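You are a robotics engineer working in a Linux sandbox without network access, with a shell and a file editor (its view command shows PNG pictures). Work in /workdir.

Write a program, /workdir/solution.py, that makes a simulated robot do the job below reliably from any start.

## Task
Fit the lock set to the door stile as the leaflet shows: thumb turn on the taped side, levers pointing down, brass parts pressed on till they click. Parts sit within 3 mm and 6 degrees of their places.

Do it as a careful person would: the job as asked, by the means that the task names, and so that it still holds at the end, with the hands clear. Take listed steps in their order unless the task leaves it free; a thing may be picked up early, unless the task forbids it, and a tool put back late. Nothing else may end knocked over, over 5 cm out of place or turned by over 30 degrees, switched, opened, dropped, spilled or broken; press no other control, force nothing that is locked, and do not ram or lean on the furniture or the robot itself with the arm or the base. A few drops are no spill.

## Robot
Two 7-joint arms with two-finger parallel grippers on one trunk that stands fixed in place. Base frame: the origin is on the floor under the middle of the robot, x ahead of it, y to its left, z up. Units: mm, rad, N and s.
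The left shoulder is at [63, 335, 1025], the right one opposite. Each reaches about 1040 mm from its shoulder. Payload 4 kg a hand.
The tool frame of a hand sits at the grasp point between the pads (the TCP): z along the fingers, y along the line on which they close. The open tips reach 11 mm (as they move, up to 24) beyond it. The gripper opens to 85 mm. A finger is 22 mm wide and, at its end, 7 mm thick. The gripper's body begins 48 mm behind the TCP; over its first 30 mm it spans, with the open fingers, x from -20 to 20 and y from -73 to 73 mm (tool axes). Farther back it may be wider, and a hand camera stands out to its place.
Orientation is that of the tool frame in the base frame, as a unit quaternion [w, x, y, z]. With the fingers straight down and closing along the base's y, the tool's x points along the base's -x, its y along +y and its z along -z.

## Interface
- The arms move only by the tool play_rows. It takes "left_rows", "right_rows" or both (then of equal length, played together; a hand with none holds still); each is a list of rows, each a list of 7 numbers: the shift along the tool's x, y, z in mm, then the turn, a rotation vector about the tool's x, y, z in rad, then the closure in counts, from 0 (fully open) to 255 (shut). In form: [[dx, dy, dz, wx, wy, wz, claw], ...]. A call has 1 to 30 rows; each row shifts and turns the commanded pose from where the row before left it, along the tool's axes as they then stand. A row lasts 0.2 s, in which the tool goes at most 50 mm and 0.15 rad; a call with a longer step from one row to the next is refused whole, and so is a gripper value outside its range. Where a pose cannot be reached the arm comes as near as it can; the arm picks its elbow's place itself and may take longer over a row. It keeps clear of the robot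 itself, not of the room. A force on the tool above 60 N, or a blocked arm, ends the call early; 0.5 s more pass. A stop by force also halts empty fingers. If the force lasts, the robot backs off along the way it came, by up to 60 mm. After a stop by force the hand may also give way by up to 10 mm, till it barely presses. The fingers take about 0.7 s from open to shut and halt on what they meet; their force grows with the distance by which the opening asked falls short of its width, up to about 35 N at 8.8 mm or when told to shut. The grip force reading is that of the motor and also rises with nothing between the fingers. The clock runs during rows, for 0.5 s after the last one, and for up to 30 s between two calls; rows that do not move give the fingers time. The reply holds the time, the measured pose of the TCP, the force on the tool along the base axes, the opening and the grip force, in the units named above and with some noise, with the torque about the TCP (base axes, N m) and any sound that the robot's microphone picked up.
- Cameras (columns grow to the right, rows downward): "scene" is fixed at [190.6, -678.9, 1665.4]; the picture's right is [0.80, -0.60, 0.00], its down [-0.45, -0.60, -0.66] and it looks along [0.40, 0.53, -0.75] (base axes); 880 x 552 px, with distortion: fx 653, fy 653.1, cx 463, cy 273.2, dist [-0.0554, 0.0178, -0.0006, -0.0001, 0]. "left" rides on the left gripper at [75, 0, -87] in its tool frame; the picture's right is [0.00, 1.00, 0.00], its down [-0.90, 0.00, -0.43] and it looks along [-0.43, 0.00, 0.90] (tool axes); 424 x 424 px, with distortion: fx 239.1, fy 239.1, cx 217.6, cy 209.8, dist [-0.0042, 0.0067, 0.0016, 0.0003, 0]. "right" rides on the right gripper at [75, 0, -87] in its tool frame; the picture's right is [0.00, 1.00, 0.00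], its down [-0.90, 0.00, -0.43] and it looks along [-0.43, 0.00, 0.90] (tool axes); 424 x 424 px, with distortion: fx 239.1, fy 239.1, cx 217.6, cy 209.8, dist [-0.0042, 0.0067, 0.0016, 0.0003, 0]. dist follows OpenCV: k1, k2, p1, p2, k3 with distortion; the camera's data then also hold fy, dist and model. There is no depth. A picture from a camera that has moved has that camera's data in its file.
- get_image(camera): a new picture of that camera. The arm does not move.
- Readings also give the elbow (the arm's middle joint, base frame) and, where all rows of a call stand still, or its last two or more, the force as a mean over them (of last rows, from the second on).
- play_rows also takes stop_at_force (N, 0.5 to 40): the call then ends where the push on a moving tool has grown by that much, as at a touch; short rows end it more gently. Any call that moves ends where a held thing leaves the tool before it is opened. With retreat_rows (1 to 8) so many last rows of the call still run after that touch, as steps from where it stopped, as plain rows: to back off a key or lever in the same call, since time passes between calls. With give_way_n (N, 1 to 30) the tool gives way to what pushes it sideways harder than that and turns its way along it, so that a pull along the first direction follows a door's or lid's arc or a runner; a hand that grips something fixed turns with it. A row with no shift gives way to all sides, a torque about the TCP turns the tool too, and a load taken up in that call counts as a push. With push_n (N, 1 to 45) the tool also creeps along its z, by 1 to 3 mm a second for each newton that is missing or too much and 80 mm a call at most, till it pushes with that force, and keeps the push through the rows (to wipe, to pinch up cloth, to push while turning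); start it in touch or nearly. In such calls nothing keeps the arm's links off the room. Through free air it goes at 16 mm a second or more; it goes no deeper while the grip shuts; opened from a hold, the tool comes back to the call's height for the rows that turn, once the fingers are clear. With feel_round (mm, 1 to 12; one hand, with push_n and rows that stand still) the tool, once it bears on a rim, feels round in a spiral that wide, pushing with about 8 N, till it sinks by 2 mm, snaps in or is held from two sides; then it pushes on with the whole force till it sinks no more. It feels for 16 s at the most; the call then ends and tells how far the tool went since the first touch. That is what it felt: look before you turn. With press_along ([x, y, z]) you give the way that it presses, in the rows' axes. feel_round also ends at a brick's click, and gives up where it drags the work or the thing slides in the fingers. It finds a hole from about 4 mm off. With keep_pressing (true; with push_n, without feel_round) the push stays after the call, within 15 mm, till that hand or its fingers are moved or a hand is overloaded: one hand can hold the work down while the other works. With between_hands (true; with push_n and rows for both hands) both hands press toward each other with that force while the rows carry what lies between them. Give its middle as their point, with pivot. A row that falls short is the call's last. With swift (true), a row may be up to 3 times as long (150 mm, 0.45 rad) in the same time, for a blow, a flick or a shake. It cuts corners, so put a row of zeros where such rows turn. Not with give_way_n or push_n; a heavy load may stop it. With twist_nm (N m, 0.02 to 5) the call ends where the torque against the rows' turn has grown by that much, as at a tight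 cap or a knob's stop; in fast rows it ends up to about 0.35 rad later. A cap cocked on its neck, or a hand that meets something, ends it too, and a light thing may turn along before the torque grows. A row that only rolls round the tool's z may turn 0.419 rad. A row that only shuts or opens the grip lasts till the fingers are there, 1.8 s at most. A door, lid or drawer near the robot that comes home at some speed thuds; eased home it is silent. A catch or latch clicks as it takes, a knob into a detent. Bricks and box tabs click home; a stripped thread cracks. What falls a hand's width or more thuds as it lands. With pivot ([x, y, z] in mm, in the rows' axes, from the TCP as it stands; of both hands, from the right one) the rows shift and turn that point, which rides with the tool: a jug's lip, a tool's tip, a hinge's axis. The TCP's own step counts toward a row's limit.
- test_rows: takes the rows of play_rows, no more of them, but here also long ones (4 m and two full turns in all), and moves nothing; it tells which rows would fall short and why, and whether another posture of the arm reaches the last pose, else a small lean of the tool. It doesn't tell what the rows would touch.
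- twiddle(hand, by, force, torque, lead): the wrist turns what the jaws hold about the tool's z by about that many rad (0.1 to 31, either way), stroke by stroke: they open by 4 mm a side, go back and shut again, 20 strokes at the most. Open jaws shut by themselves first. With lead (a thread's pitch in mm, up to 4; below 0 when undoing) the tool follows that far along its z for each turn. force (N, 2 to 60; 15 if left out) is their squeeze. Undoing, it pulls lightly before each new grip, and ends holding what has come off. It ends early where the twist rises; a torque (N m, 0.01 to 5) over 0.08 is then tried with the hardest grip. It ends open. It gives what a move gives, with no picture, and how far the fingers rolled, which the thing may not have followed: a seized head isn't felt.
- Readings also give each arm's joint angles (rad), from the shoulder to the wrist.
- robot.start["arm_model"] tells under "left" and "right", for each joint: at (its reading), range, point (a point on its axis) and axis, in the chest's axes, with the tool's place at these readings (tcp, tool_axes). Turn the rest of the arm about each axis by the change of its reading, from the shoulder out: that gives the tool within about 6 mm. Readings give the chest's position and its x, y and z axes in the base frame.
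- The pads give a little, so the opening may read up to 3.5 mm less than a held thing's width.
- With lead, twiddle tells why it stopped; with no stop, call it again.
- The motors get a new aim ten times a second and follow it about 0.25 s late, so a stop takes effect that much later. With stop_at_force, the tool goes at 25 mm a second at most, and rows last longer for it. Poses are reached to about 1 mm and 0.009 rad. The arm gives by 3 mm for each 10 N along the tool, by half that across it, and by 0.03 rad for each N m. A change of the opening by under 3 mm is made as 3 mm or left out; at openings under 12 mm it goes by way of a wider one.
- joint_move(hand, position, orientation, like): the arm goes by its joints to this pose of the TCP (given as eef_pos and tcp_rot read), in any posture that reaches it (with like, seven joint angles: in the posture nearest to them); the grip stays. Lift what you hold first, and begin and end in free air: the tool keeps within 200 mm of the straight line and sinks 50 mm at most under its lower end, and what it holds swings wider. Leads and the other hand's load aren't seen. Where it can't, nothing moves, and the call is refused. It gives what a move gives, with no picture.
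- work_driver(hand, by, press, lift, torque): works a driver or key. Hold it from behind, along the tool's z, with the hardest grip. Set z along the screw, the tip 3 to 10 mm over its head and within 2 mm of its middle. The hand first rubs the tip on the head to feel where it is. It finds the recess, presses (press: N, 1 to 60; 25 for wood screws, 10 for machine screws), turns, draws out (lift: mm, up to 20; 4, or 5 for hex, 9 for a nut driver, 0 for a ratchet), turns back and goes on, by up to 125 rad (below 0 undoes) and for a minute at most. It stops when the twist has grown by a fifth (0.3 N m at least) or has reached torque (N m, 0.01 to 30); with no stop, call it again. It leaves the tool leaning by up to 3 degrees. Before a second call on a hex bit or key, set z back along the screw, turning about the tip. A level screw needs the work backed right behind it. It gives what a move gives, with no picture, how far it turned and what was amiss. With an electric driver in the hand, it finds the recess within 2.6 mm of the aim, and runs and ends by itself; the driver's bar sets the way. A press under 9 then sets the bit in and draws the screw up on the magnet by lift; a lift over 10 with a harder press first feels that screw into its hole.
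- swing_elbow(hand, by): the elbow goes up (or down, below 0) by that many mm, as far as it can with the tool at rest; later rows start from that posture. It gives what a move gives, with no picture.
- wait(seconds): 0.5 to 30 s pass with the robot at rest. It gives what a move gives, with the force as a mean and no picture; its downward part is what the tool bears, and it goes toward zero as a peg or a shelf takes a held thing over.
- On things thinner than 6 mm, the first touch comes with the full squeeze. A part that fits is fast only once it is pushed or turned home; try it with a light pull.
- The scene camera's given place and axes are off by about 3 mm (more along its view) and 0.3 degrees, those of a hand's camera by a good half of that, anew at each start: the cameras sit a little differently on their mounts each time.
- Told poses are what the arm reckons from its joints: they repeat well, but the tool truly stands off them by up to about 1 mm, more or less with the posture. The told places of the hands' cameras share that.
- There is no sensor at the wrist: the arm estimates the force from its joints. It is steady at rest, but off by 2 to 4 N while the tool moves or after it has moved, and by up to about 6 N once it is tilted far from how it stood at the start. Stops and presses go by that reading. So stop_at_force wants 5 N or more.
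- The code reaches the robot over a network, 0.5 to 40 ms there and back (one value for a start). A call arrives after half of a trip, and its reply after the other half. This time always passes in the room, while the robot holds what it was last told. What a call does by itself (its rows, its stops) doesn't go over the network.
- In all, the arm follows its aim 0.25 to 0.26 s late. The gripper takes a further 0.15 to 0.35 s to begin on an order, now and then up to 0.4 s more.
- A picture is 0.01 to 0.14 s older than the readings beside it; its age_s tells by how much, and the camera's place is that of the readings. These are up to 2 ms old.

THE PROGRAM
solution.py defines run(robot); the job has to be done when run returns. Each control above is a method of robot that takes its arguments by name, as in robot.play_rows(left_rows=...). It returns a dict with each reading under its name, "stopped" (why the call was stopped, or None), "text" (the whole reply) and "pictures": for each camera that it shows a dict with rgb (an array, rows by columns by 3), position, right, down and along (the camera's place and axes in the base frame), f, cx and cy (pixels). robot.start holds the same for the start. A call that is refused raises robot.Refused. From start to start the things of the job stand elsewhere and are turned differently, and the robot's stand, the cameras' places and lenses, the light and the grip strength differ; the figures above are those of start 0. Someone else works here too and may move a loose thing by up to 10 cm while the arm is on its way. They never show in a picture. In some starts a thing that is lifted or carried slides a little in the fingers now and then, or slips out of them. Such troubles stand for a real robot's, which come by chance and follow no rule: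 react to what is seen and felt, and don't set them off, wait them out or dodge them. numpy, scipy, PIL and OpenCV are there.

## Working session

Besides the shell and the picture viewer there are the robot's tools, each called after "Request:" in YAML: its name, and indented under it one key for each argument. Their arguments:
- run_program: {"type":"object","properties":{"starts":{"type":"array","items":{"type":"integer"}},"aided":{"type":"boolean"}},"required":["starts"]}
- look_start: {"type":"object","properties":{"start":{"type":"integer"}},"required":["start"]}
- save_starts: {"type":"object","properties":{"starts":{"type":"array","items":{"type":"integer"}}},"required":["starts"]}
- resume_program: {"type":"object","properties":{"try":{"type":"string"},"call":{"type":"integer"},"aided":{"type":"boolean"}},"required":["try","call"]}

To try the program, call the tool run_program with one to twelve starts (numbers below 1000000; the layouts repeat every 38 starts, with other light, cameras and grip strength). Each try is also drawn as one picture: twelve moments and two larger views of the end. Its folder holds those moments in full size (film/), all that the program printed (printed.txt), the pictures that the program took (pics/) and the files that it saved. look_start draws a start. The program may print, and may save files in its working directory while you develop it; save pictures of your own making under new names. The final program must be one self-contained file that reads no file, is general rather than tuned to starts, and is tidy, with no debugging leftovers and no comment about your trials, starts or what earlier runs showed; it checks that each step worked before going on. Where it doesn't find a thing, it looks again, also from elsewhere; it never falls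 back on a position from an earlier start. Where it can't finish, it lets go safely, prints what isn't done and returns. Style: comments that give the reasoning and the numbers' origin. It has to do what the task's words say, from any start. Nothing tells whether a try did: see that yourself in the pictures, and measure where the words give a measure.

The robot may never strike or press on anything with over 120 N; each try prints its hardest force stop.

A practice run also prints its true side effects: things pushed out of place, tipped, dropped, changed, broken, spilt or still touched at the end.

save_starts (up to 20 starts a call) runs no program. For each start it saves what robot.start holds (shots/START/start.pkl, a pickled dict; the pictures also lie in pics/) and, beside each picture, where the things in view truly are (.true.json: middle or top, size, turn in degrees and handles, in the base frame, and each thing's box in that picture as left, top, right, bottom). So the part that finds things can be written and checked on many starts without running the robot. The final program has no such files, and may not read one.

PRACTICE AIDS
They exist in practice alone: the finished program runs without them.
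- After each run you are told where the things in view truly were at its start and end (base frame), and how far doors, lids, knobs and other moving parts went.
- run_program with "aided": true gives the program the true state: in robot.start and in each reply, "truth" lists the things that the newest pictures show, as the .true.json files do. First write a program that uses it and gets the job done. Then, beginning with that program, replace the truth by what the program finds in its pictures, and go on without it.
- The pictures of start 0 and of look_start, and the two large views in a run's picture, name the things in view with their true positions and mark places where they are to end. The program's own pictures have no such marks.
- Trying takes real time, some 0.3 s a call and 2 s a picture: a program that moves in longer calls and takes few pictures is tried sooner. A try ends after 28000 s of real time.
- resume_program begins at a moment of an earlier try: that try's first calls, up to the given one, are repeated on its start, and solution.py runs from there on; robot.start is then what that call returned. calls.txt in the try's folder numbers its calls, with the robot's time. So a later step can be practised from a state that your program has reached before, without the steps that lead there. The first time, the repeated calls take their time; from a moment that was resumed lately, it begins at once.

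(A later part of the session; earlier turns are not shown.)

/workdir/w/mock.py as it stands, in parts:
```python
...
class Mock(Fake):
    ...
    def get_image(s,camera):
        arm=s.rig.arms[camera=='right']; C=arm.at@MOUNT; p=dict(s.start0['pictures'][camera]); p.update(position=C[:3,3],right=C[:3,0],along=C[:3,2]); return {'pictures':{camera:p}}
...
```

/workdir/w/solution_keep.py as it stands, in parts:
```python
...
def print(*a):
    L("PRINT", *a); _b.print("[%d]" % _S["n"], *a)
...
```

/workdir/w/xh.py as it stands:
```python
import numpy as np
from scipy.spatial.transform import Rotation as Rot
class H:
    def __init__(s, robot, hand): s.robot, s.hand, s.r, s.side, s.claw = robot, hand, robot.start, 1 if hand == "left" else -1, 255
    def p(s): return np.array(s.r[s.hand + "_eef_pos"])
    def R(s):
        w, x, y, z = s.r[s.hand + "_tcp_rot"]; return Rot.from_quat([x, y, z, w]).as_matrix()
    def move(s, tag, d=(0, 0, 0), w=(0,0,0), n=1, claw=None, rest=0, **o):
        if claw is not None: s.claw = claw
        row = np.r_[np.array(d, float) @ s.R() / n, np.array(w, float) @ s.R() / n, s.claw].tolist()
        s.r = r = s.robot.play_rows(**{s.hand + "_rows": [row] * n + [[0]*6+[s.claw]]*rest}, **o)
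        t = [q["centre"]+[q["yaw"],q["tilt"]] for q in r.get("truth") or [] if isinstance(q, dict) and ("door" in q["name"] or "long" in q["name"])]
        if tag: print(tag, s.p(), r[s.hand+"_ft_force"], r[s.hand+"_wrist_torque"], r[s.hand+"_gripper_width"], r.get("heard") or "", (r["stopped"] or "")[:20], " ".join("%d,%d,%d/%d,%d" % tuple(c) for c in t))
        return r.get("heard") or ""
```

```bash
cd /workdir; cat w/xh.py > solution.py; cat >> solution.py <<'E'
def run(robot):
    h = H(robot, "left"); robot.get_image(camera="scene")
    h.move("rest", n=3)
    h.move("x", (-2.2, -3, 0), n=2, rest=3)
    h.move("open", claw=163)
    h.move("rest", n=5)
    for d in ((1,0,0),(1.2,0,0),(1,0,0)):
        h.move("", claw=255); h.move("x", d, n=1, rest=3)
        if "pop" in str(h.move("open", claw=163)): break
E
```

```text
(no output)
```

Request:
resume_program:
  try: "032_start534"
  call: 840
  aided: true

```text
start 534: the program ran to its end; ended at 1292 s after 14 calls; force stops 0; side effects: none; picture: runs/045_start534/film.png
truly, at the start (base frame, mm): mortise lock middle [733.0, 217.0, 799.0], turned -101.0 degrees; long spindle middle [504.0, -424.0, 764.0], turned -112.0 degrees; short spindle middle [448.0, -401.0, 763.0], turned -112.0 degrees; lock faceplate middle [559.0, -446.0, 761.0], turned -22.0 degrees; lever rose middle [586.0, 210.0, 745.0], turned 59.0 degrees; lever rose middle [640.0, -174.0, 745.0], turned -175.0 degrees; red indicator middle [474.0, 366.0, 750.0], turned -160.0 degrees; thumb turn middle [420.0, -286.0, 758.0], turned -97.0 degrees; door lever middle [586.0, 44.0, 749.0], turned 150.0 degrees; door lever middle [526.0, -187.0, 749.0], turned -147.0 degrees
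truly, at the end (base frame, mm): mortise lock middle [620.0, -50.0, 887.0], turned -90.0 degrees; long spindle middle [581.0, -54.0, 863.0], turned 90.0 degrees; lock faceplate middle [620.0, -50.0, 919.0], turned -90.0 degrees; lever rose middle [581.0, -23.0, 863.0], turned 180.0 degrees; lever rose middle [581.0, -77.0, 863.0], turned -180.0 degrees; red indicator middle [659.0, -17.0, 863.0], turned -180.0 degrees; thumb turn middle [659.0, -91.0, 863.0], turned 15.0 degrees; door lever middle [581.0, -111.0, 818.0], turned 179.0 degrees; door lever middle [654.0, 74.0, 749.0], turned -104.0 degrees; lock holder middle [733.0, 217.0, 760.0], turned -101.0 degrees; leaflet middle [928.0, -260.0, 873.0], turned -86.0 degrees
rest [581.8  27.5 861.1] [-4.0, -0.4, 1.3] [0.59, -0.07, 0.36] 18.8   581,-111,818/179,90 582,11,818/0,90
x [581.7  27.5 861.1] [-2.4, 4.1, 1.4] [0.57, -0.03, 0.19] 18.8   581,-111,818/179,90 582,11,818/0,90
open [581.7  27.6 861.4] [-0.9, -1.3, 1.2] [0.49, -0.05, 0.26] 30.4 pop  581,-111,818/179,90 611,92,770/-94,140
rest [581.7  27.5 861.1] [-0.9, -1.3, 1.3] [0.5, -0.05, 0.26] 30.4   581,-111,818/179,90 654,74,749/-104,90
x [582.1  25.6 861.4] [-0.1, 0.6, 1.5] [0.45, 0.06, 0.15] 0.0   581,-111,818/179,90 654,74,749/-104,90
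open [581.2  24.7 861.3] [-0.6, -2.0, -0.5] [0.23, -0.07, 0.16] 30.8   581,-111,818/179,90 654,74,749/-104,90
x [582.2  25.6 861.6] [-1.3, -0.4, -0.2] [0.19, 0.1, 0.19] 0.0   581,-111,818/179,90 654,74,749/-104,90
open [583.1  25.1 861.3] [-1.5, -1.2, -0.1] [0.18, 0.05, 0.33] 30.8   581,-111,818/179,90 654,74,749/-104,90
x [583.5  25.4 861.7] [-1.5, 1.2, 0.5] [0.23, 0.02, 0.28] 0.0   581,-111,818/179,90 654,74,749/-104,90
open [584.3  24.5 861. ] [0.2, -1.9, -0.1] [0.38, 0.03, 0.15] 30.8   581,-111,818/179,90 654,74,749/-104,90
```

```bash
cd /workdir; cat w/xh.py > solution.py; cat >> solution.py <<'E'
def run(robot):
    h = H(robot, "left"); robot.get_image(camera="scene")
    h.move("rest", n=3); t=h.r["time"]
    h.move("open", (0,-0.3,0), claw=163); print(h.r["time"]-t)
    robot.get_image(camera="left"); robot.get_image(camera="right")
    h.move("rest", n=1)
E
```

```text
(no output)
```

Request:
resume_program:
  try: "032_start534"
  call: 840
  aided: true

```text
start 534: the program ran to its end; ended at 1278 s after 6 calls; force stops 0; side effects: none; picture: runs/046_start534/film.png
truly, at the start (base frame, mm): mortise lock middle [733.0, 217.0, 799.0], turned -101.0 degrees; long spindle middle [504.0, -424.0, 764.0], turned -112.0 degrees; short spindle middle [448.0, -401.0, 763.0], turned -112.0 degrees; lock faceplate middle [559.0, -446.0, 761.0], turned -22.0 degrees; lever rose middle [586.0, 210.0, 745.0], turned 59.0 degrees; lever rose middle [640.0, -174.0, 745.0], turned -175.0 degrees; red indicator middle [474.0, 366.0, 750.0], turned -160.0 degrees; thumb turn middle [420.0, -286.0, 758.0], turned -97.0 degrees; door lever middle [586.0, 44.0, 749.0], turned 150.0 degrees; door lever middle [526.0, -187.0, 749.0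], turned -147.0 degrees
truly, at the end (base frame, mm): mortise lock middle [620.0, -50.0, 887.0], turned -90.0 degrees; long spindle middle [581.0, -51.0, 863.0], turned 90.0 degrees; lock faceplate middle [620.0, -50.0, 919.0], turned -90.0 degrees; lever rose middle [581.0, -23.0, 863.0], turned 180.0 degrees; lever rose middle [581.0, -77.0, 863.0], turned -180.0 degrees; red indicator middle [659.0, -17.0, 863.0], turned -180.0 degrees; thumb turn middle [659.0, -91.0, 863.0], turned 15.0 degrees; door lever middle [581.0, -111.0, 818.0], turned 179.0 degrees; door lever middle [632.0, 83.0, 749.0], turned -101.0 degrees; lock holder middle [733.0, 217.0, 760.0], turned -101.0 degrees; leaflet middle [928.0, -260.0, 873.0], turned -86.0 degrees
rest [581.8  27.5 861.1] [-3.6, -0.6, 1.5] [0.63, -0.05, 0.3] 18.8   581,-111,818/179,90 582,11,818/0,90
open [583.2  27.7 861.5] [-1.6, -1.7, 0.5] [0.25, -0.02, 0.37] 30.4 pop  581,-111,818/179,90 600,92,769/-95,155
1.2999999999999545
rest [583.1  27.7 861.4] [-1.6, -1.9, 0.3] [0.24, -0.03, 0.37] 30.4   581,-51,863/90,0 581,-111,818/179,90 632,83,749/-101,90
```

```bash
cd /workdir; cat w/xh.py > solution.py; cat >> solution.py <<'E'
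def run(robot):
    h = H(robot, "left"); robot.get_image(camera="scene")
    h.move("rest", n=3); print(h.R().round(3))
    h.move("loosen", claw=int(255*(1-17/85)))
    h.move("fwd", (0,-18,0), n=10, rest=2)
    h.move("fwd", (0,-8,0), n=4, rest=2)
    h.move("ease", (0,7,0), n=4, rest=2)
    robot.get_image(camera="left"); robot.get_image(camera="right"); robot.get_image(camera="scene")
    h.move("open", claw=163)
    h.move("rest", n=5)
E
```

```text
(no output)
```

Request:
resume_program:
  try: "032_start534"
  call: 840
  aided: true

```text
start 534: the program ran to its end; ended at 1286 s after 11 calls; force stops 0; side effects: none; picture: runs/047_start534/film.png
truly, at the start (base frame, mm): mortise lock middle [733.0, 217.0, 799.0], turned -101.0 degrees; long spindle middle [504.0, -424.0, 764.0], turned -112.0 degrees; short spindle middle [448.0, -401.0, 763.0], turned -112.0 degrees; lock faceplate middle [559.0, -446.0, 761.0], turned -22.0 degrees; lever rose middle [586.0, 210.0, 745.0], turned 59.0 degrees; lever rose middle [640.0, -174.0, 745.0], turned -175.0 degrees; red indicator middle [474.0, 366.0, 750.0], turned -160.0 degrees; thumb turn middle [420.0, -286.0, 758.0], turned -97.0 degrees; door lever middle [586.0, 44.0, 749.0], turned 150.0 degrees; door lever middle [526.0, -187.0, 749.0], turned -147.0 degrees
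truly, at the end (base frame, mm): mortise lock middle [620.0, -50.0, 887.0], turned -90.0 degrees; lock faceplate middle [620.0, -50.0, 919.0], turned -90.0 degrees; lever rose middle [581.0, -23.0, 863.0], turned 180.0 degrees; lever rose middle [581.0, -77.0, 863.0], turned -180.0 degrees; red indicator middle [659.0, -17.0, 863.0], turned -180.0 degrees; thumb turn middle [659.0, -91.0, 863.0], turned 15.0 degrees; door lever middle [581.0, -111.0, 818.0], turned 179.0 degrees; door lever middle [634.0, 34.0, 749.0], turned -102.0 degrees; lock holder middle [733.0, 217.0, 760.0], turned -101.0 degrees; leaflet middle [928.0, -260.0, 873.0], turned -86.0 degrees
rest [581.8  27.5 861.1] [-3.9, -0.5, 1.4] [0.6, -0.07, 0.35] 18.8   581,-111,818/179,90 582,11,818/0,90
[[-0.002 -1.    -0.007]
 [-0.259  0.007 -0.966]
 [ 0.966 -0.    -0.259]]
loosen [581.8  27.5 861.1] [-4.0, -0.5, 1.6] [0.6, -0.04, 0.38] 18.8   581,-111,818/179,90 582,11,818/0,90
fwd [581.7  17.  861.2] [-9.5, 12.2, -0.3] [0.26, 0.07, 0.3] 18.8   581,-111,818/179,90 582,11,818/0,90
fwd [581.6   8.8 861.4] [-8.0, 11.0, -0.7] [0.24, 0.01, 0.18] 18.8   581,-111,818/179,90 582,11,818/0,90
ease [581.6   8.8 861.4] [-4.3, -0.8, -0.8] [0.28, 0.02, 0.29] 18.8   581,-111,818/179,90 582,11,818/-1,90
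open [582.9   9.  861.4] [-0.7, -1.6, -0.8] [0.2, -0.03, 0.22] 30.4 pop  581,-111,818/179,90 609,41,764/-103,127
rest [582.9   9.1 861.3] [-0.5, -1.6, -1.0] [0.18, -0.02, 0.19] 30.4   581,-111,818/179,90 634,34,749/-102,90
```

```bash
cd /workdir; cat w/xh.py > solution.py; cat >> solution.py <<'E'
def run(robot):
    h = H(robot, "right"); robot.get_image(camera="scene")
    h.move("back", (0, -25, 0), n=10, rest=2)
    h.move("open", claw=163)
    h.move("in", np.array((580.8,-32,861))-h.p(), n=6, rest=2)
    for i in range(3):
        h.move("shut", claw=255)
        h.move("open", claw=163)
        h.move("rest", n=3)
E
```

```text
(no output)
```

Request:
resume_program:
  try: "032_start526"
  call: 752
  aided: true

```text
start 526: the program ran to its end; ended at 1216 s after 13 calls; force stops 0; side effects: none; picture: runs/048_start526/film.png
truly, at the start (base frame, mm): mortise lock middle [683.0, 410.0, 799.0], turned -69.0 degrees; long spindle middle [614.0, -368.0, 764.0], turned -111.0 degrees; short spindle middle [558.0, -347.0, 763.0], turned -111.0 degrees; lock faceplate middle [670.0, -389.0, 761.0], turned -21.0 degrees; lever rose middle [459.0, 324.0, 745.0], turned 8.0 degrees; lever rose middle [796.0, 188.0, 745.0], turned -81.0 degrees; red indicator middle [572.0, 155.0, 750.0], turned -60.0 degrees; thumb turn middle [758.0, -90.0, 758.0], turned -12.0 degrees; door lever middle [583.0, 255.0, 749.0], turned -179.0 degrees; door lever middle [610.0, -85.0, 749.0], turned 157.0 degrees
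truly, at the end (base frame, mm): mortise lock middle [620.0, 50.0, 887.0], turned -90.0 degrees; long spindle middle [581.0, 46.0, 863.0], turned 90.0 degrees; lock faceplate middle [620.0, 50.0, 919.0], turned -90.0 degrees; lever rose middle [581.0, 77.0, 863.0], turned 180.0 degrees; lever rose middle [581.0, 23.0, 863.0], turned 180.0 degrees; red indicator middle [659.0, 83.0, 863.0], turned 180.0 degrees; thumb turn middle [659.0, 9.0, 863.0], turned 2.0 degrees; door lever middle [581.0, -13.0, 816.0], turned 94.0 degrees; door lever middle [580.0, 111.0, 818.0], turned -180.0 degrees; leaflet middle [923.0, -133.0, 873.0], turned -90.0 degrees; parts rest middle [619.0, -370.0, 750.0], turned -111.0 degrees; lock holder middle [683.0, 411.0, 760.0], turned -69.0 degrees
back [580.3 -69.5 858.7] [-0.5, -0.9, -0.8] [-0.12, -0.06, -0.1] 0.0 pop  581,46,863/90,1 581,-13,816/91,92 580,111,818/-180,90
open [580.3 -69.5 858.7] [-0.4, -0.9, -0.8] [-0.12, -0.06, -0.1] 30.7   581,46,863/90,1 581,-13,816/91,92 580,111,818/-180,90
in [581.  -32.6 861.6] [-1.5, -1.3, 1.5] [-0.63, -0.14, -0.17] 30.7   581,46,863/90,1 581,-13,816/91,92 580,111,818/-180,90
shut [581.  -32.7 861.6] [-1.4, -1.5, 1.6] [-0.63, -0.14, -0.17] 18.8   581,46,863/90,1 581,-13,816/94,92 580,111,818/-180,90
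open [581.  -32.7 861.6] [-1.5, -1.4, 1.5] [-0.64, -0.14, -0.18] 31.4   581,46,863/90,1 581,-13,816/94,92 580,111,818/-180,90
rest [581.  -32.7 861.7] [-1.4, -1.4, 1.5] [-0.64, -0.13, -0.17] 31.4   581,46,863/90,1 581,-13,816/94,92 580,111,818/-180,90
shut [581.  -32.8 861.6] [-1.5, -1.5, 1.5] [-0.63, -0.13, -0.17] 18.8   581,46,863/90,1 581,-13,816/93,92 580,111,818/-180,90
open [581.1 -32.8 861.6] [-1.5, -1.4, 1.5] [-0.65, -0.13, -0.18] 31.4   581,46,863/90,1 581,-13,816/94,92 580,111,818/-180,90
rest [581.1 -32.8 861.7] [-1.4, -1.3, 1.4] [-0.64, -0.14, -0.17] 31.4   581,46,863/90,1 581,-13,816/94,92 580,111,818/-180,90
shut [581.1 -32.8 861.6] [-1.5, -1.4, 1.5] [-0.64, -0.14, -0.16] 18.8   581,46,863/90,1 581,-13,816/93,92 580,111,818/-180,90
open [581.1 -32.9 861.6] [-1.4, -1.3, 1.6] [-0.66, -0.13, -0.17] 31.4   581,46,863/90,1 581,-13,816/94,92 580,111,818/-180,90
rest [581.1 -32.9 861.6] [-1.3, -1.3, 1.5] [-0.65, -0.13, -0.16] 31.4   581,46,863/90,1 581,-13,816/94,92 580,111,818/-180,90
```

```bash
cd /workdir; wc -l src/*.py; cat src/j_job.py
```

```text
    81 src/a_geom.py
   274 src/c_vision.py
   135 src/d_models.py
   525 src/e_arm.py
   210 src/f_find.py
   176 src/g_parts.py
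   181 src/h_bench.py
   158 src/i_plan.py
    76 src/i_watch.py
   402 src/j_job.py
  2218 total
# ---------------------------------------------------------------------------
# The job.
# ---------------------------------------------------------------------------

LEFT, RIGHT = 1, -1  # the faces of the stile; the tape is on the right one


class Step:
    """A part's place in the stile's frame, its number in the leaflet and the spindle that it goes over."""

    def __init__(self, number, title, place, over=None):
        self.number, self.title, self.place, self.over = number, title, place, over
        self.side = int(np.sign(round(place[1, 3])))
        self.kind = title.removeprefix("left ").removeprefix("right ")


# The lock's forend lies under the 3 mm faceplate, a lever on its 10 mm rose.
STEPS = [Step(2, "lock", shift(z=-3)),
         Step(3, "long spindle", seat(RIGHT, LEVER_X) @ shift(z=-HALF_THICK)),
         Step(3, "short spindle", seat(RIGHT, TURN_X) @ shift(z=-HALF_THICK)),
         Step(4, "faceplate", np.eye(4)),
         Step(5, "indicator", seat(LEFT, TURN_X), "short spindle"),
         Step(6, "thumb turn", seat(RIGHT, TURN_X), "short spindle"),
         Step(7, "right rose", seat(RIGHT, LEVER_X), "long spindle"),
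         Step(7, "left rose", seat(LEFT, LEVER_X), "long spindle"),
         Step(8, "right lever", seat(RIGHT, LEVER_X) @ shift(z=10), "long spindle"),
         Step(8, "left lever", seat(LEFT, LEVER_X) @ shift(z=10), "long spindle")]


class Job:
    def __init__(self, robot):
        self.rig = Rig(robot)
        self.bench = Bench(self.rig)
        self.parts = {}  # by step

    # -- holding --

    def grasp(self, part, arm, grip, at):
        """Shut the fingers on a part that is `at` a pose."""
        arm.open_to(0)
        arm.rest()
        if not arm.holds(grip.width) and (grip.reach is grip.T or arm.width < grip.width):
            raise Trouble(f"the fingers shut to {arm.width:.0f} mm, not to {grip.width:.0f}")
        # The pads centre the part and square it up; only its place along them is as it was seen.
        off = inv(arm.at) @ at @ grip.T
        part.arm, part.grip = arm, grip
        self.note_hold(part, shift(off[0, 3], 0, off[2, 3]) @ turn(Y, rotvec(off)[1]) @ inv(grip.T))

    def note_hold(self, part, held):
        part.held, part.arm.load = held, placed(held, part.kind.balls)

    def check_hold(self, part):
        if not part.arm.holds(part.grip.width):
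            raise Trouble("it slipped out of the fingers")

    def let_go(self, arm, width):
        arm.open_to(width + LEEWAY)
        arm.load = np.zeros((0, 4))
        arm.withdraw()

    # -- from the bench to a hand --

    def pick(self, part, planner):
        """Take a part up, unless a closer look shows that it no longer lies as planned for."""
        plan = planner.pick(part.at)
        if plan is None:
            raise Trouble("no hand can get at it")
        _, arm, grip, T = plan
        part.failures.append((arm, grip))
        arm.other.park()
        arm.withdraw()
        arm.open_to(OPEN)
        arm.travel(T @ shift(z=-HOVER), approach(T, NEAR, 0))
        for distance in (NEAR, 0):
            self.bench.refresh(arm.look(), part, anew=distance > 0)
            if part.at is None:
                return
            planned = T
            T = min((part.at @ like @ grip.reach for like in part.kind.turns), key=lambda pose_: gap(pose_, planned)[1])
            length, angle = gap(T, planned)
            if length > 25 or angle > 0.4 or np.isinf(planner.way_down(arm, T, grip)):
                return
            arm.open_to(grip.width + LEEWAY)
            arm.glide(T @ shift(z=-NEAR))
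        part.doubted = False
        if arm.creep(T, 8) and arm.creep(T, 8) and gap(arm.at, T)[0] > 2.5:
            raise Trouble("the fingers met something")
        arm.settle(T, 0.8)
        part.doubted = True
        self.grasp(part, arm, grip, T @ inv(grip.T))
        part.doubted = False
        part.failures.pop()
        self.bench.forget(part)
        *_, aside, up, arm.haven = planner.way_out(arm)
        if gap(arm.aimed, aside)[0] > 10:
            arm.glide(shift(z=3) @ arm.aimed)
            arm.glide(aside, step=8)
        arm.glide(up, step=10)
        arm.withdraw()
        self.check_hold(part)

    def hand_over(self, part, meeting):
        _, tool, like, grip = meeting
        giver, taker, width = part.arm, part.arm.other, part.grip.width
        part.misses += 1
        taker.park()
        giver.travel(tool, approach(tool, 70))
        T = giver.at @ part.held @ like @ grip.T
        taker.open_to(OPEN)
        taker.travel(T @ shift(z=-80), [T])
        self.check_hold(part)
        # The taker goes by what its own camera sees, as the two arms disagree by up to 2 mm.
        at = held_pose(part, taker.look(), giver.at, (2, 2, 2, 1.5, 1.5, 1.5), []) @ like
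        taker.open_to(grip.width + LEEWAY)
        taker.glide(at @ grip.T @ shift(z=-50))
        if taker.creep(at @ grip.T, 8) and taker.creep(at @ grip.T, 8):
            raise Trouble("the taking hand met something")
        taker.settle(at @ grip.T, 0.8)
        self.grasp(part, taker, grip, at)
        part.misses, giver.haven, taker.haven = 0, tool @ shift(z=-70), taker.aimed
        self.let_go(giver, width)
        giver.park()

    def set_down(self, part, planner):
        arm, grip = part.arm, part.grip
        lie, spot, T = planner.relay(arm, grip)
        arm.other.park()
        arm.travel(T @ shift(z=-HOVER), approach(T, NEAR, 0))
        T = T @ inv(grip.T) @ inv(part.held)
        arm.glide(shift(z=25) @ T)
        if arm.creep(shift(z=-1) @ T):
            arm.creep(shift(z=-1) @ T)
        part.arm, part.misses, part.disturbed = None, 0, True
        self.bench.lay(part, lie, spot)
        self.let_go(arm, grip.width)

    # -- from the hand to its place --

    def touch(self, part, frame, beyond):
        """Creep with the finger tips up to the button of a part at `frame` (stile's frame), and `beyond`.

        Returns the arm and the way that it goes.
        """
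        arm, T = touch_pose(self.bench, part, frame)
        route = [self.bench.stile @ pose(80 * frame[:3, 2]) @ T, self.bench.stile @ T]
        arm.withdraw()
        arm.open_to(OPEN)
        if not len(arm.other.load):
            arm.make_way(route)
        arm.travel(route[0], route[1:])
        T, way = stile_in(self.bench, [arm.look()]) @ T, -(self.bench.stile @ frame)[:3, 2]
        arm.open_to(part.kind.button[1])
        arm.settle(pose(-(part.kind.short + 12) * way) @ T, 0.8)
        arm.tare()
        if not (arm.creep(pose(beyond * way) @ T, 10) and arm.creep(pose(beyond * way) @ T, 10)) and beyond <= 0:
            arm.settle(pose(beyond * way) @ T, 0.5)
        return arm, way

    def back_up(self, spindle, arm):
        """Hold finger tips at a spindle's end, since a light touch slides it through the lock."""
        self.touch(spindle, spindle.place if works_on(arm, spindle.place) else spindle.place @ UPSIDE_DOWN, beyond=-0.3)

    def press_home(self, part, arm, way):
        """Push till it clicks, which the parts do at 15 to 30 N."""
        for force in (24, 38):
            if "snap" not in self.rig.heard:
                arm.push(way, force)
        part.clicked |= "snap" in self.rig.heard

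    def line_up(self, part, goal):
        """Hold a part just before its place; returns that place as the holding arm sees it."""
        arm, kind, stile = part.arm, part.kind, self.bench.stile

        def tool(height):
            return stile @ goal @ shift(z=height) @ inv(part.held)

        def look():
            view = arm.look()
            view.screens.append((kind.model, arm.at @ part.held))
            self.check_hold(part)
            return view

        route = [tool(height) for height in (kind.entry + STAND_OFF, kind.entry, kind.short)]
        arm.other.park()
        arm.travel(shift(y=arm.side * kind.peek) @ route[0], route[1:])
        views = [look()]
        arm.haven = route[0]
        arm.glide(route[0])
        watch(self.bench, arm.other, part, route[1] @ part.held, lambda way: abs(way @ route[1][:3, 1]), route[1:])
        for height in (kind.entry + STAND_OFF, kind.entry):
            arm.glide(tool(height))
            views.append(look())
            stile, across = stile_in(self.bench, views), arm.other.look()
            # The stile is in both hands' pictures, and ties the one to the other.
            seen = stile_in(self.bench, [across], [hand_screen(arm), (kind.model, arm.at @ part.held)])
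            hand = seen @ inv(stile) @ arm.at
            self.note_hold(part, inv(hand) @ held_pose(part, across, hand, (1.5, 0.25, 1.5, 0.1, 2, 0.1), [(STILE, seen)]))
        return stile @ goal

    def feed(self, part, place, height):
        """Slide a lined-up part in as far as a height over its place, feeling round where it meets a rim."""
        arm, reached, feels = part.arm, np.inf, 0
        arm.settle(place @ shift(z=part.kind.entry) @ inv(part.held))
        arm.tare()
        self.rig.heard.clear()
        for _ in range(10):
            arm.creep(part.brought(place, height or -3))
            if part.off(place)[2] < height + 4:
                return
            # A stop with no headway since the last one is a rim, and not the wandering force reading.
            if part.off(place)[2] > reached - 1:
                feels += 1
                if feels > 3 or np.linalg.norm(part.off(place)[:2]) > 4:
                    break
                arm.rub(-place[:3, 2], 8, feel_round=3)
                # Feeling round leans the hand by up to 7 degrees; that is undone about the mouth.
                mouth = place @ shift(z=part.kind.mouth)
                lean = rotvec(inv(mouth) @ arm.at @ part.held) * (1, 1, 0)
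                arm.glide(mouth @ turn(-lean) @ inv(mouth) @ arm.aimed, step=6)
            reached = part.off(place)[2]
        if part.off(place)[2] > height + 4:
            raise Trouble("it doesn't go in")

    def centre_spindle(self, lever, place):
        """Draw the long spindle back from the bottom of the first lever's socket, 4 mm off its place.

        The second lever jams on it when canted by 9 degrees, and so drags it; canted about a point
        between socket and pads, it puts no side load on it.  Pushed 6 mm aside (about 8 N), the
        lever brakes it in the lock instead, and slides in again without it.
        """
        arm, pivot = lever.arm, lever.held @ shift(z=24)
        cant = min((pivot @ turn(X, angle * DEG) @ inv(pivot) for angle in (9, -9)), key=lambda cant: arm.strain([arm.aimed @ cant]))
        arm.glide(arm.aimed @ cant, step=12)
        arm.rest()
        drawn = lever.off(place)[2] + 4.5
        for _ in range(4):
            if abs(lever.off(place)[2] - drawn) > 0.7:
                arm.glide(lever.brought(place, drawn), step=2)
                arm.rest()
        arm.glide(arm.aimed @ inv(cant), step=12)
        arm.glide(pose(6 * place[:3, 1]) @ arm.aimed, step=3)
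        arm.glide(lever.brought(place, 2), step=2)

    def insert(self, part, step, goal):
        arm, kind = part.arm, part.kind
        place = self.line_up(part, goal)
        way = -place[:3, 2]
        part.misses += 1
        # After a slide the fingers may stand further forward; what they can't push in is pressed later.
        short = next((h for h in kind.short + np.arange(5) if self.rig.room.gap(placed(
            self.bench.stile @ goal @ shift(z=h) @ inv(part.held), hand_balls(part.grip.width)), skip=[part]) > -1), None)
        if short is None:
            raise Trouble("it has slid too far in the fingers")
        capped = any(other.over == step.over and other.side != step.side and other.kind != "rose" and self.parts[other].done
                     for other in STEPS)
        if step.over and not capped:
            self.back_up(self.bench.all(step.over)[0], arm.other)
        if step.kind == "lever" and capped:
            self.feed(part, place, 3)
            self.centre_spindle(part, place)
        else:
            self.feed(part, place, short)
        if short:
            arm.glide(part.brought(place, short))
        elif kind.clicks:
            self.press_home(part, arm, way)
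        else:
            arm.push(way, 10)
        if step.kind == "lever" and not capped:
            # The second lever may or may not shove the spindle to the socket's bottom; this makes it certain.
            arm.other.creep(pose(-6 * way) @ arm.other.aimed)
        part.pressed, part.misses = not short, 0
        self.bench.fix(part, goal)
        self.let_go(arm, part.grip.width)

    def secure(self, part):
        """See whether a part is at its place; if not quite, push it the rest of the way with the finger tips."""
        out, silent = stands_out(self.bench, part) if part.pressed else 0, part.kind.clicks and not part.clicked
        if part.pressed and abs(out) < 2 + 0.4 * min(part.misses, 3) and not (silent and part.misses < 4):
            if silent:
                print(f"The {part.kind.name} sits in its place, but no click was heard.")
            part.done = True
            return
        if part.misses > 4:
            raise Trouble("it doesn't go home")
        part.misses += 1
        self.rig.heard.clear()
        # A spindle that has gone in too far is pushed back from its other end.
        overshot = out < -2 and "spindle" in part.kind.name
        arm, way = self.touch(part, part.place @ UPSIDE_DOWN if overshot else part.place, beyond=3 if part.kind.clicks else 0)
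        if part.kind.clicks:
            self.press_home(part, arm, way)
        if part.kind.clicks and not part.clicked:
            # It rests on a rim: the faceplate has only half a millimetre of room a side.
            arm.rub(way, 10, circling=2.5)
            self.press_home(part, arm, way)
        part.pressed = True
        arm.withdraw()

    # -- steps --

    def share_out(self):
        """Of two like parts, a rose is best taken on its own side, a lever on the other."""
        for step in STEPS:
            side = -step.side if step.kind == "lever" else step.side
            spare = [part for part in self.bench.all(step.kind) if part not in self.parts.values()]
            self.parts[step] = max(spare, key=lambda part: 0 if part.at is None else side * (part.at - self.bench.stile)[1, 3])

    def next_step(self):
        """In the leaflet's order; within one of its numbers, first the part that lies nearest the stile,
        before the other one is in the way."""
        def order(step):
            at = self.parts[step].at
            return step.number, 0 if at is None else np.linalg.norm((at - self.bench.stile)[:2, 3])
        return min((step for step in STEPS if not self.parts[step].done), key=order, default=None)

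    def advance(self, part, step, planner):
        """Do the next thing that the part needs."""
        if part.place is not None:
            self.secure(part)
        elif part.arm is None and part.at is None:
            self.bench.find(part)
        elif part.arm is None:
            self.pick(part, planner)
        elif part.misses > 1 or "pop" in self.rig.sounds:
            self.set_down(part, planner)
        elif (part.arm, part.grip) in planner.finals:
            self.insert(part, step, planner.way_in(part.arm, part.grip)[1])
        elif planner.meeting(part.arm, part.grip):
            self.hand_over(part, planner.meeting(part.arm, part.grip))
        else:
            self.set_down(part, planner)

    def recover(self, part, step):
        """After trouble: note whether the part is still held, and get the hands into free air."""
        if part.arm is not None:
            arm = part.arm
            arm.rest()
            if not arm.holds(part.grip.width):
                at = inv(self.bench.stile) @ arm.at @ part.held
                part.arm, part.last, part.disturbed, part.misses = None, arm.at[:3, 3], True, 0
                if gap(at, step.place)[0] < part.kind.entry:
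                    self.bench.fix(part, min((step.place @ like for like in part.kind.turns), key=lambda T: gap(T, at)[1]))
        for arm in self.rig.arms:
            if arm is part.arm:
                arm.withdraw()
            else:
                self.let_go(arm, arm.width if arm.claw == 255 else arm.width - LEEWAY)

    def mind_pops(self):
        """A pop is a brass part coming loose: all that can have done so are to be seen to again."""
        if "pop" in self.rig.sounds:
            levers = [step.side for step in STEPS if step.kind == "lever" and self.parts[step].place is not None]
            for step in STEPS:
                if step.over and not (step.kind == "rose" and step.side in levers):
                    self.parts[step].pressed = self.parts[step].done = False
                    self.parts[step].misses = 0
        self.rig.sounds.clear()

    def do(self, step):
        part = self.parts[step]
        planner, troubles = Planner(self.bench, part, step.place), []
        for _ in range(40):
            try:
                self.advance(part, step, planner)
            except Lost:
                self.bench.unfix(part)
            except Trouble as trouble:
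                troubles.append(str(trouble))
                print(f"{step.title}: {trouble}")
                self.recover(part, step)
            if part.done or (part.arm is None and "pop" in self.rig.sounds):
                return
            if len(troubles) > 9 or "it wasn't found" in troubles:
                break
        if part.arm is not None:
            self.set_down(part, planner)
        raise Trouble(f"the {step.title} couldn't be fitted")

    def finish(self):
        """Take the hands out of the way."""
        for arm in self.rig.arms:
            try:
                arm.park()
            except Trouble as trouble:
                print(trouble)


def run(robot):
    job = Job(robot)
    try:
        job.bench.survey()
        job.share_out()
        for _ in range(3 * len(STEPS)):
            if job.next_step():
                job.do(job.next_step())
                job.mind_pops()
    except Trouble as trouble:
        print(f"Stopped: {trouble}")
    job.finish()
    undone = [step.title for step in STEPS if step not in job.parts or not job.parts[step].done]
    print("Not done: " + ", ".join(undone) if undone else "The lock set is fitted.")
```

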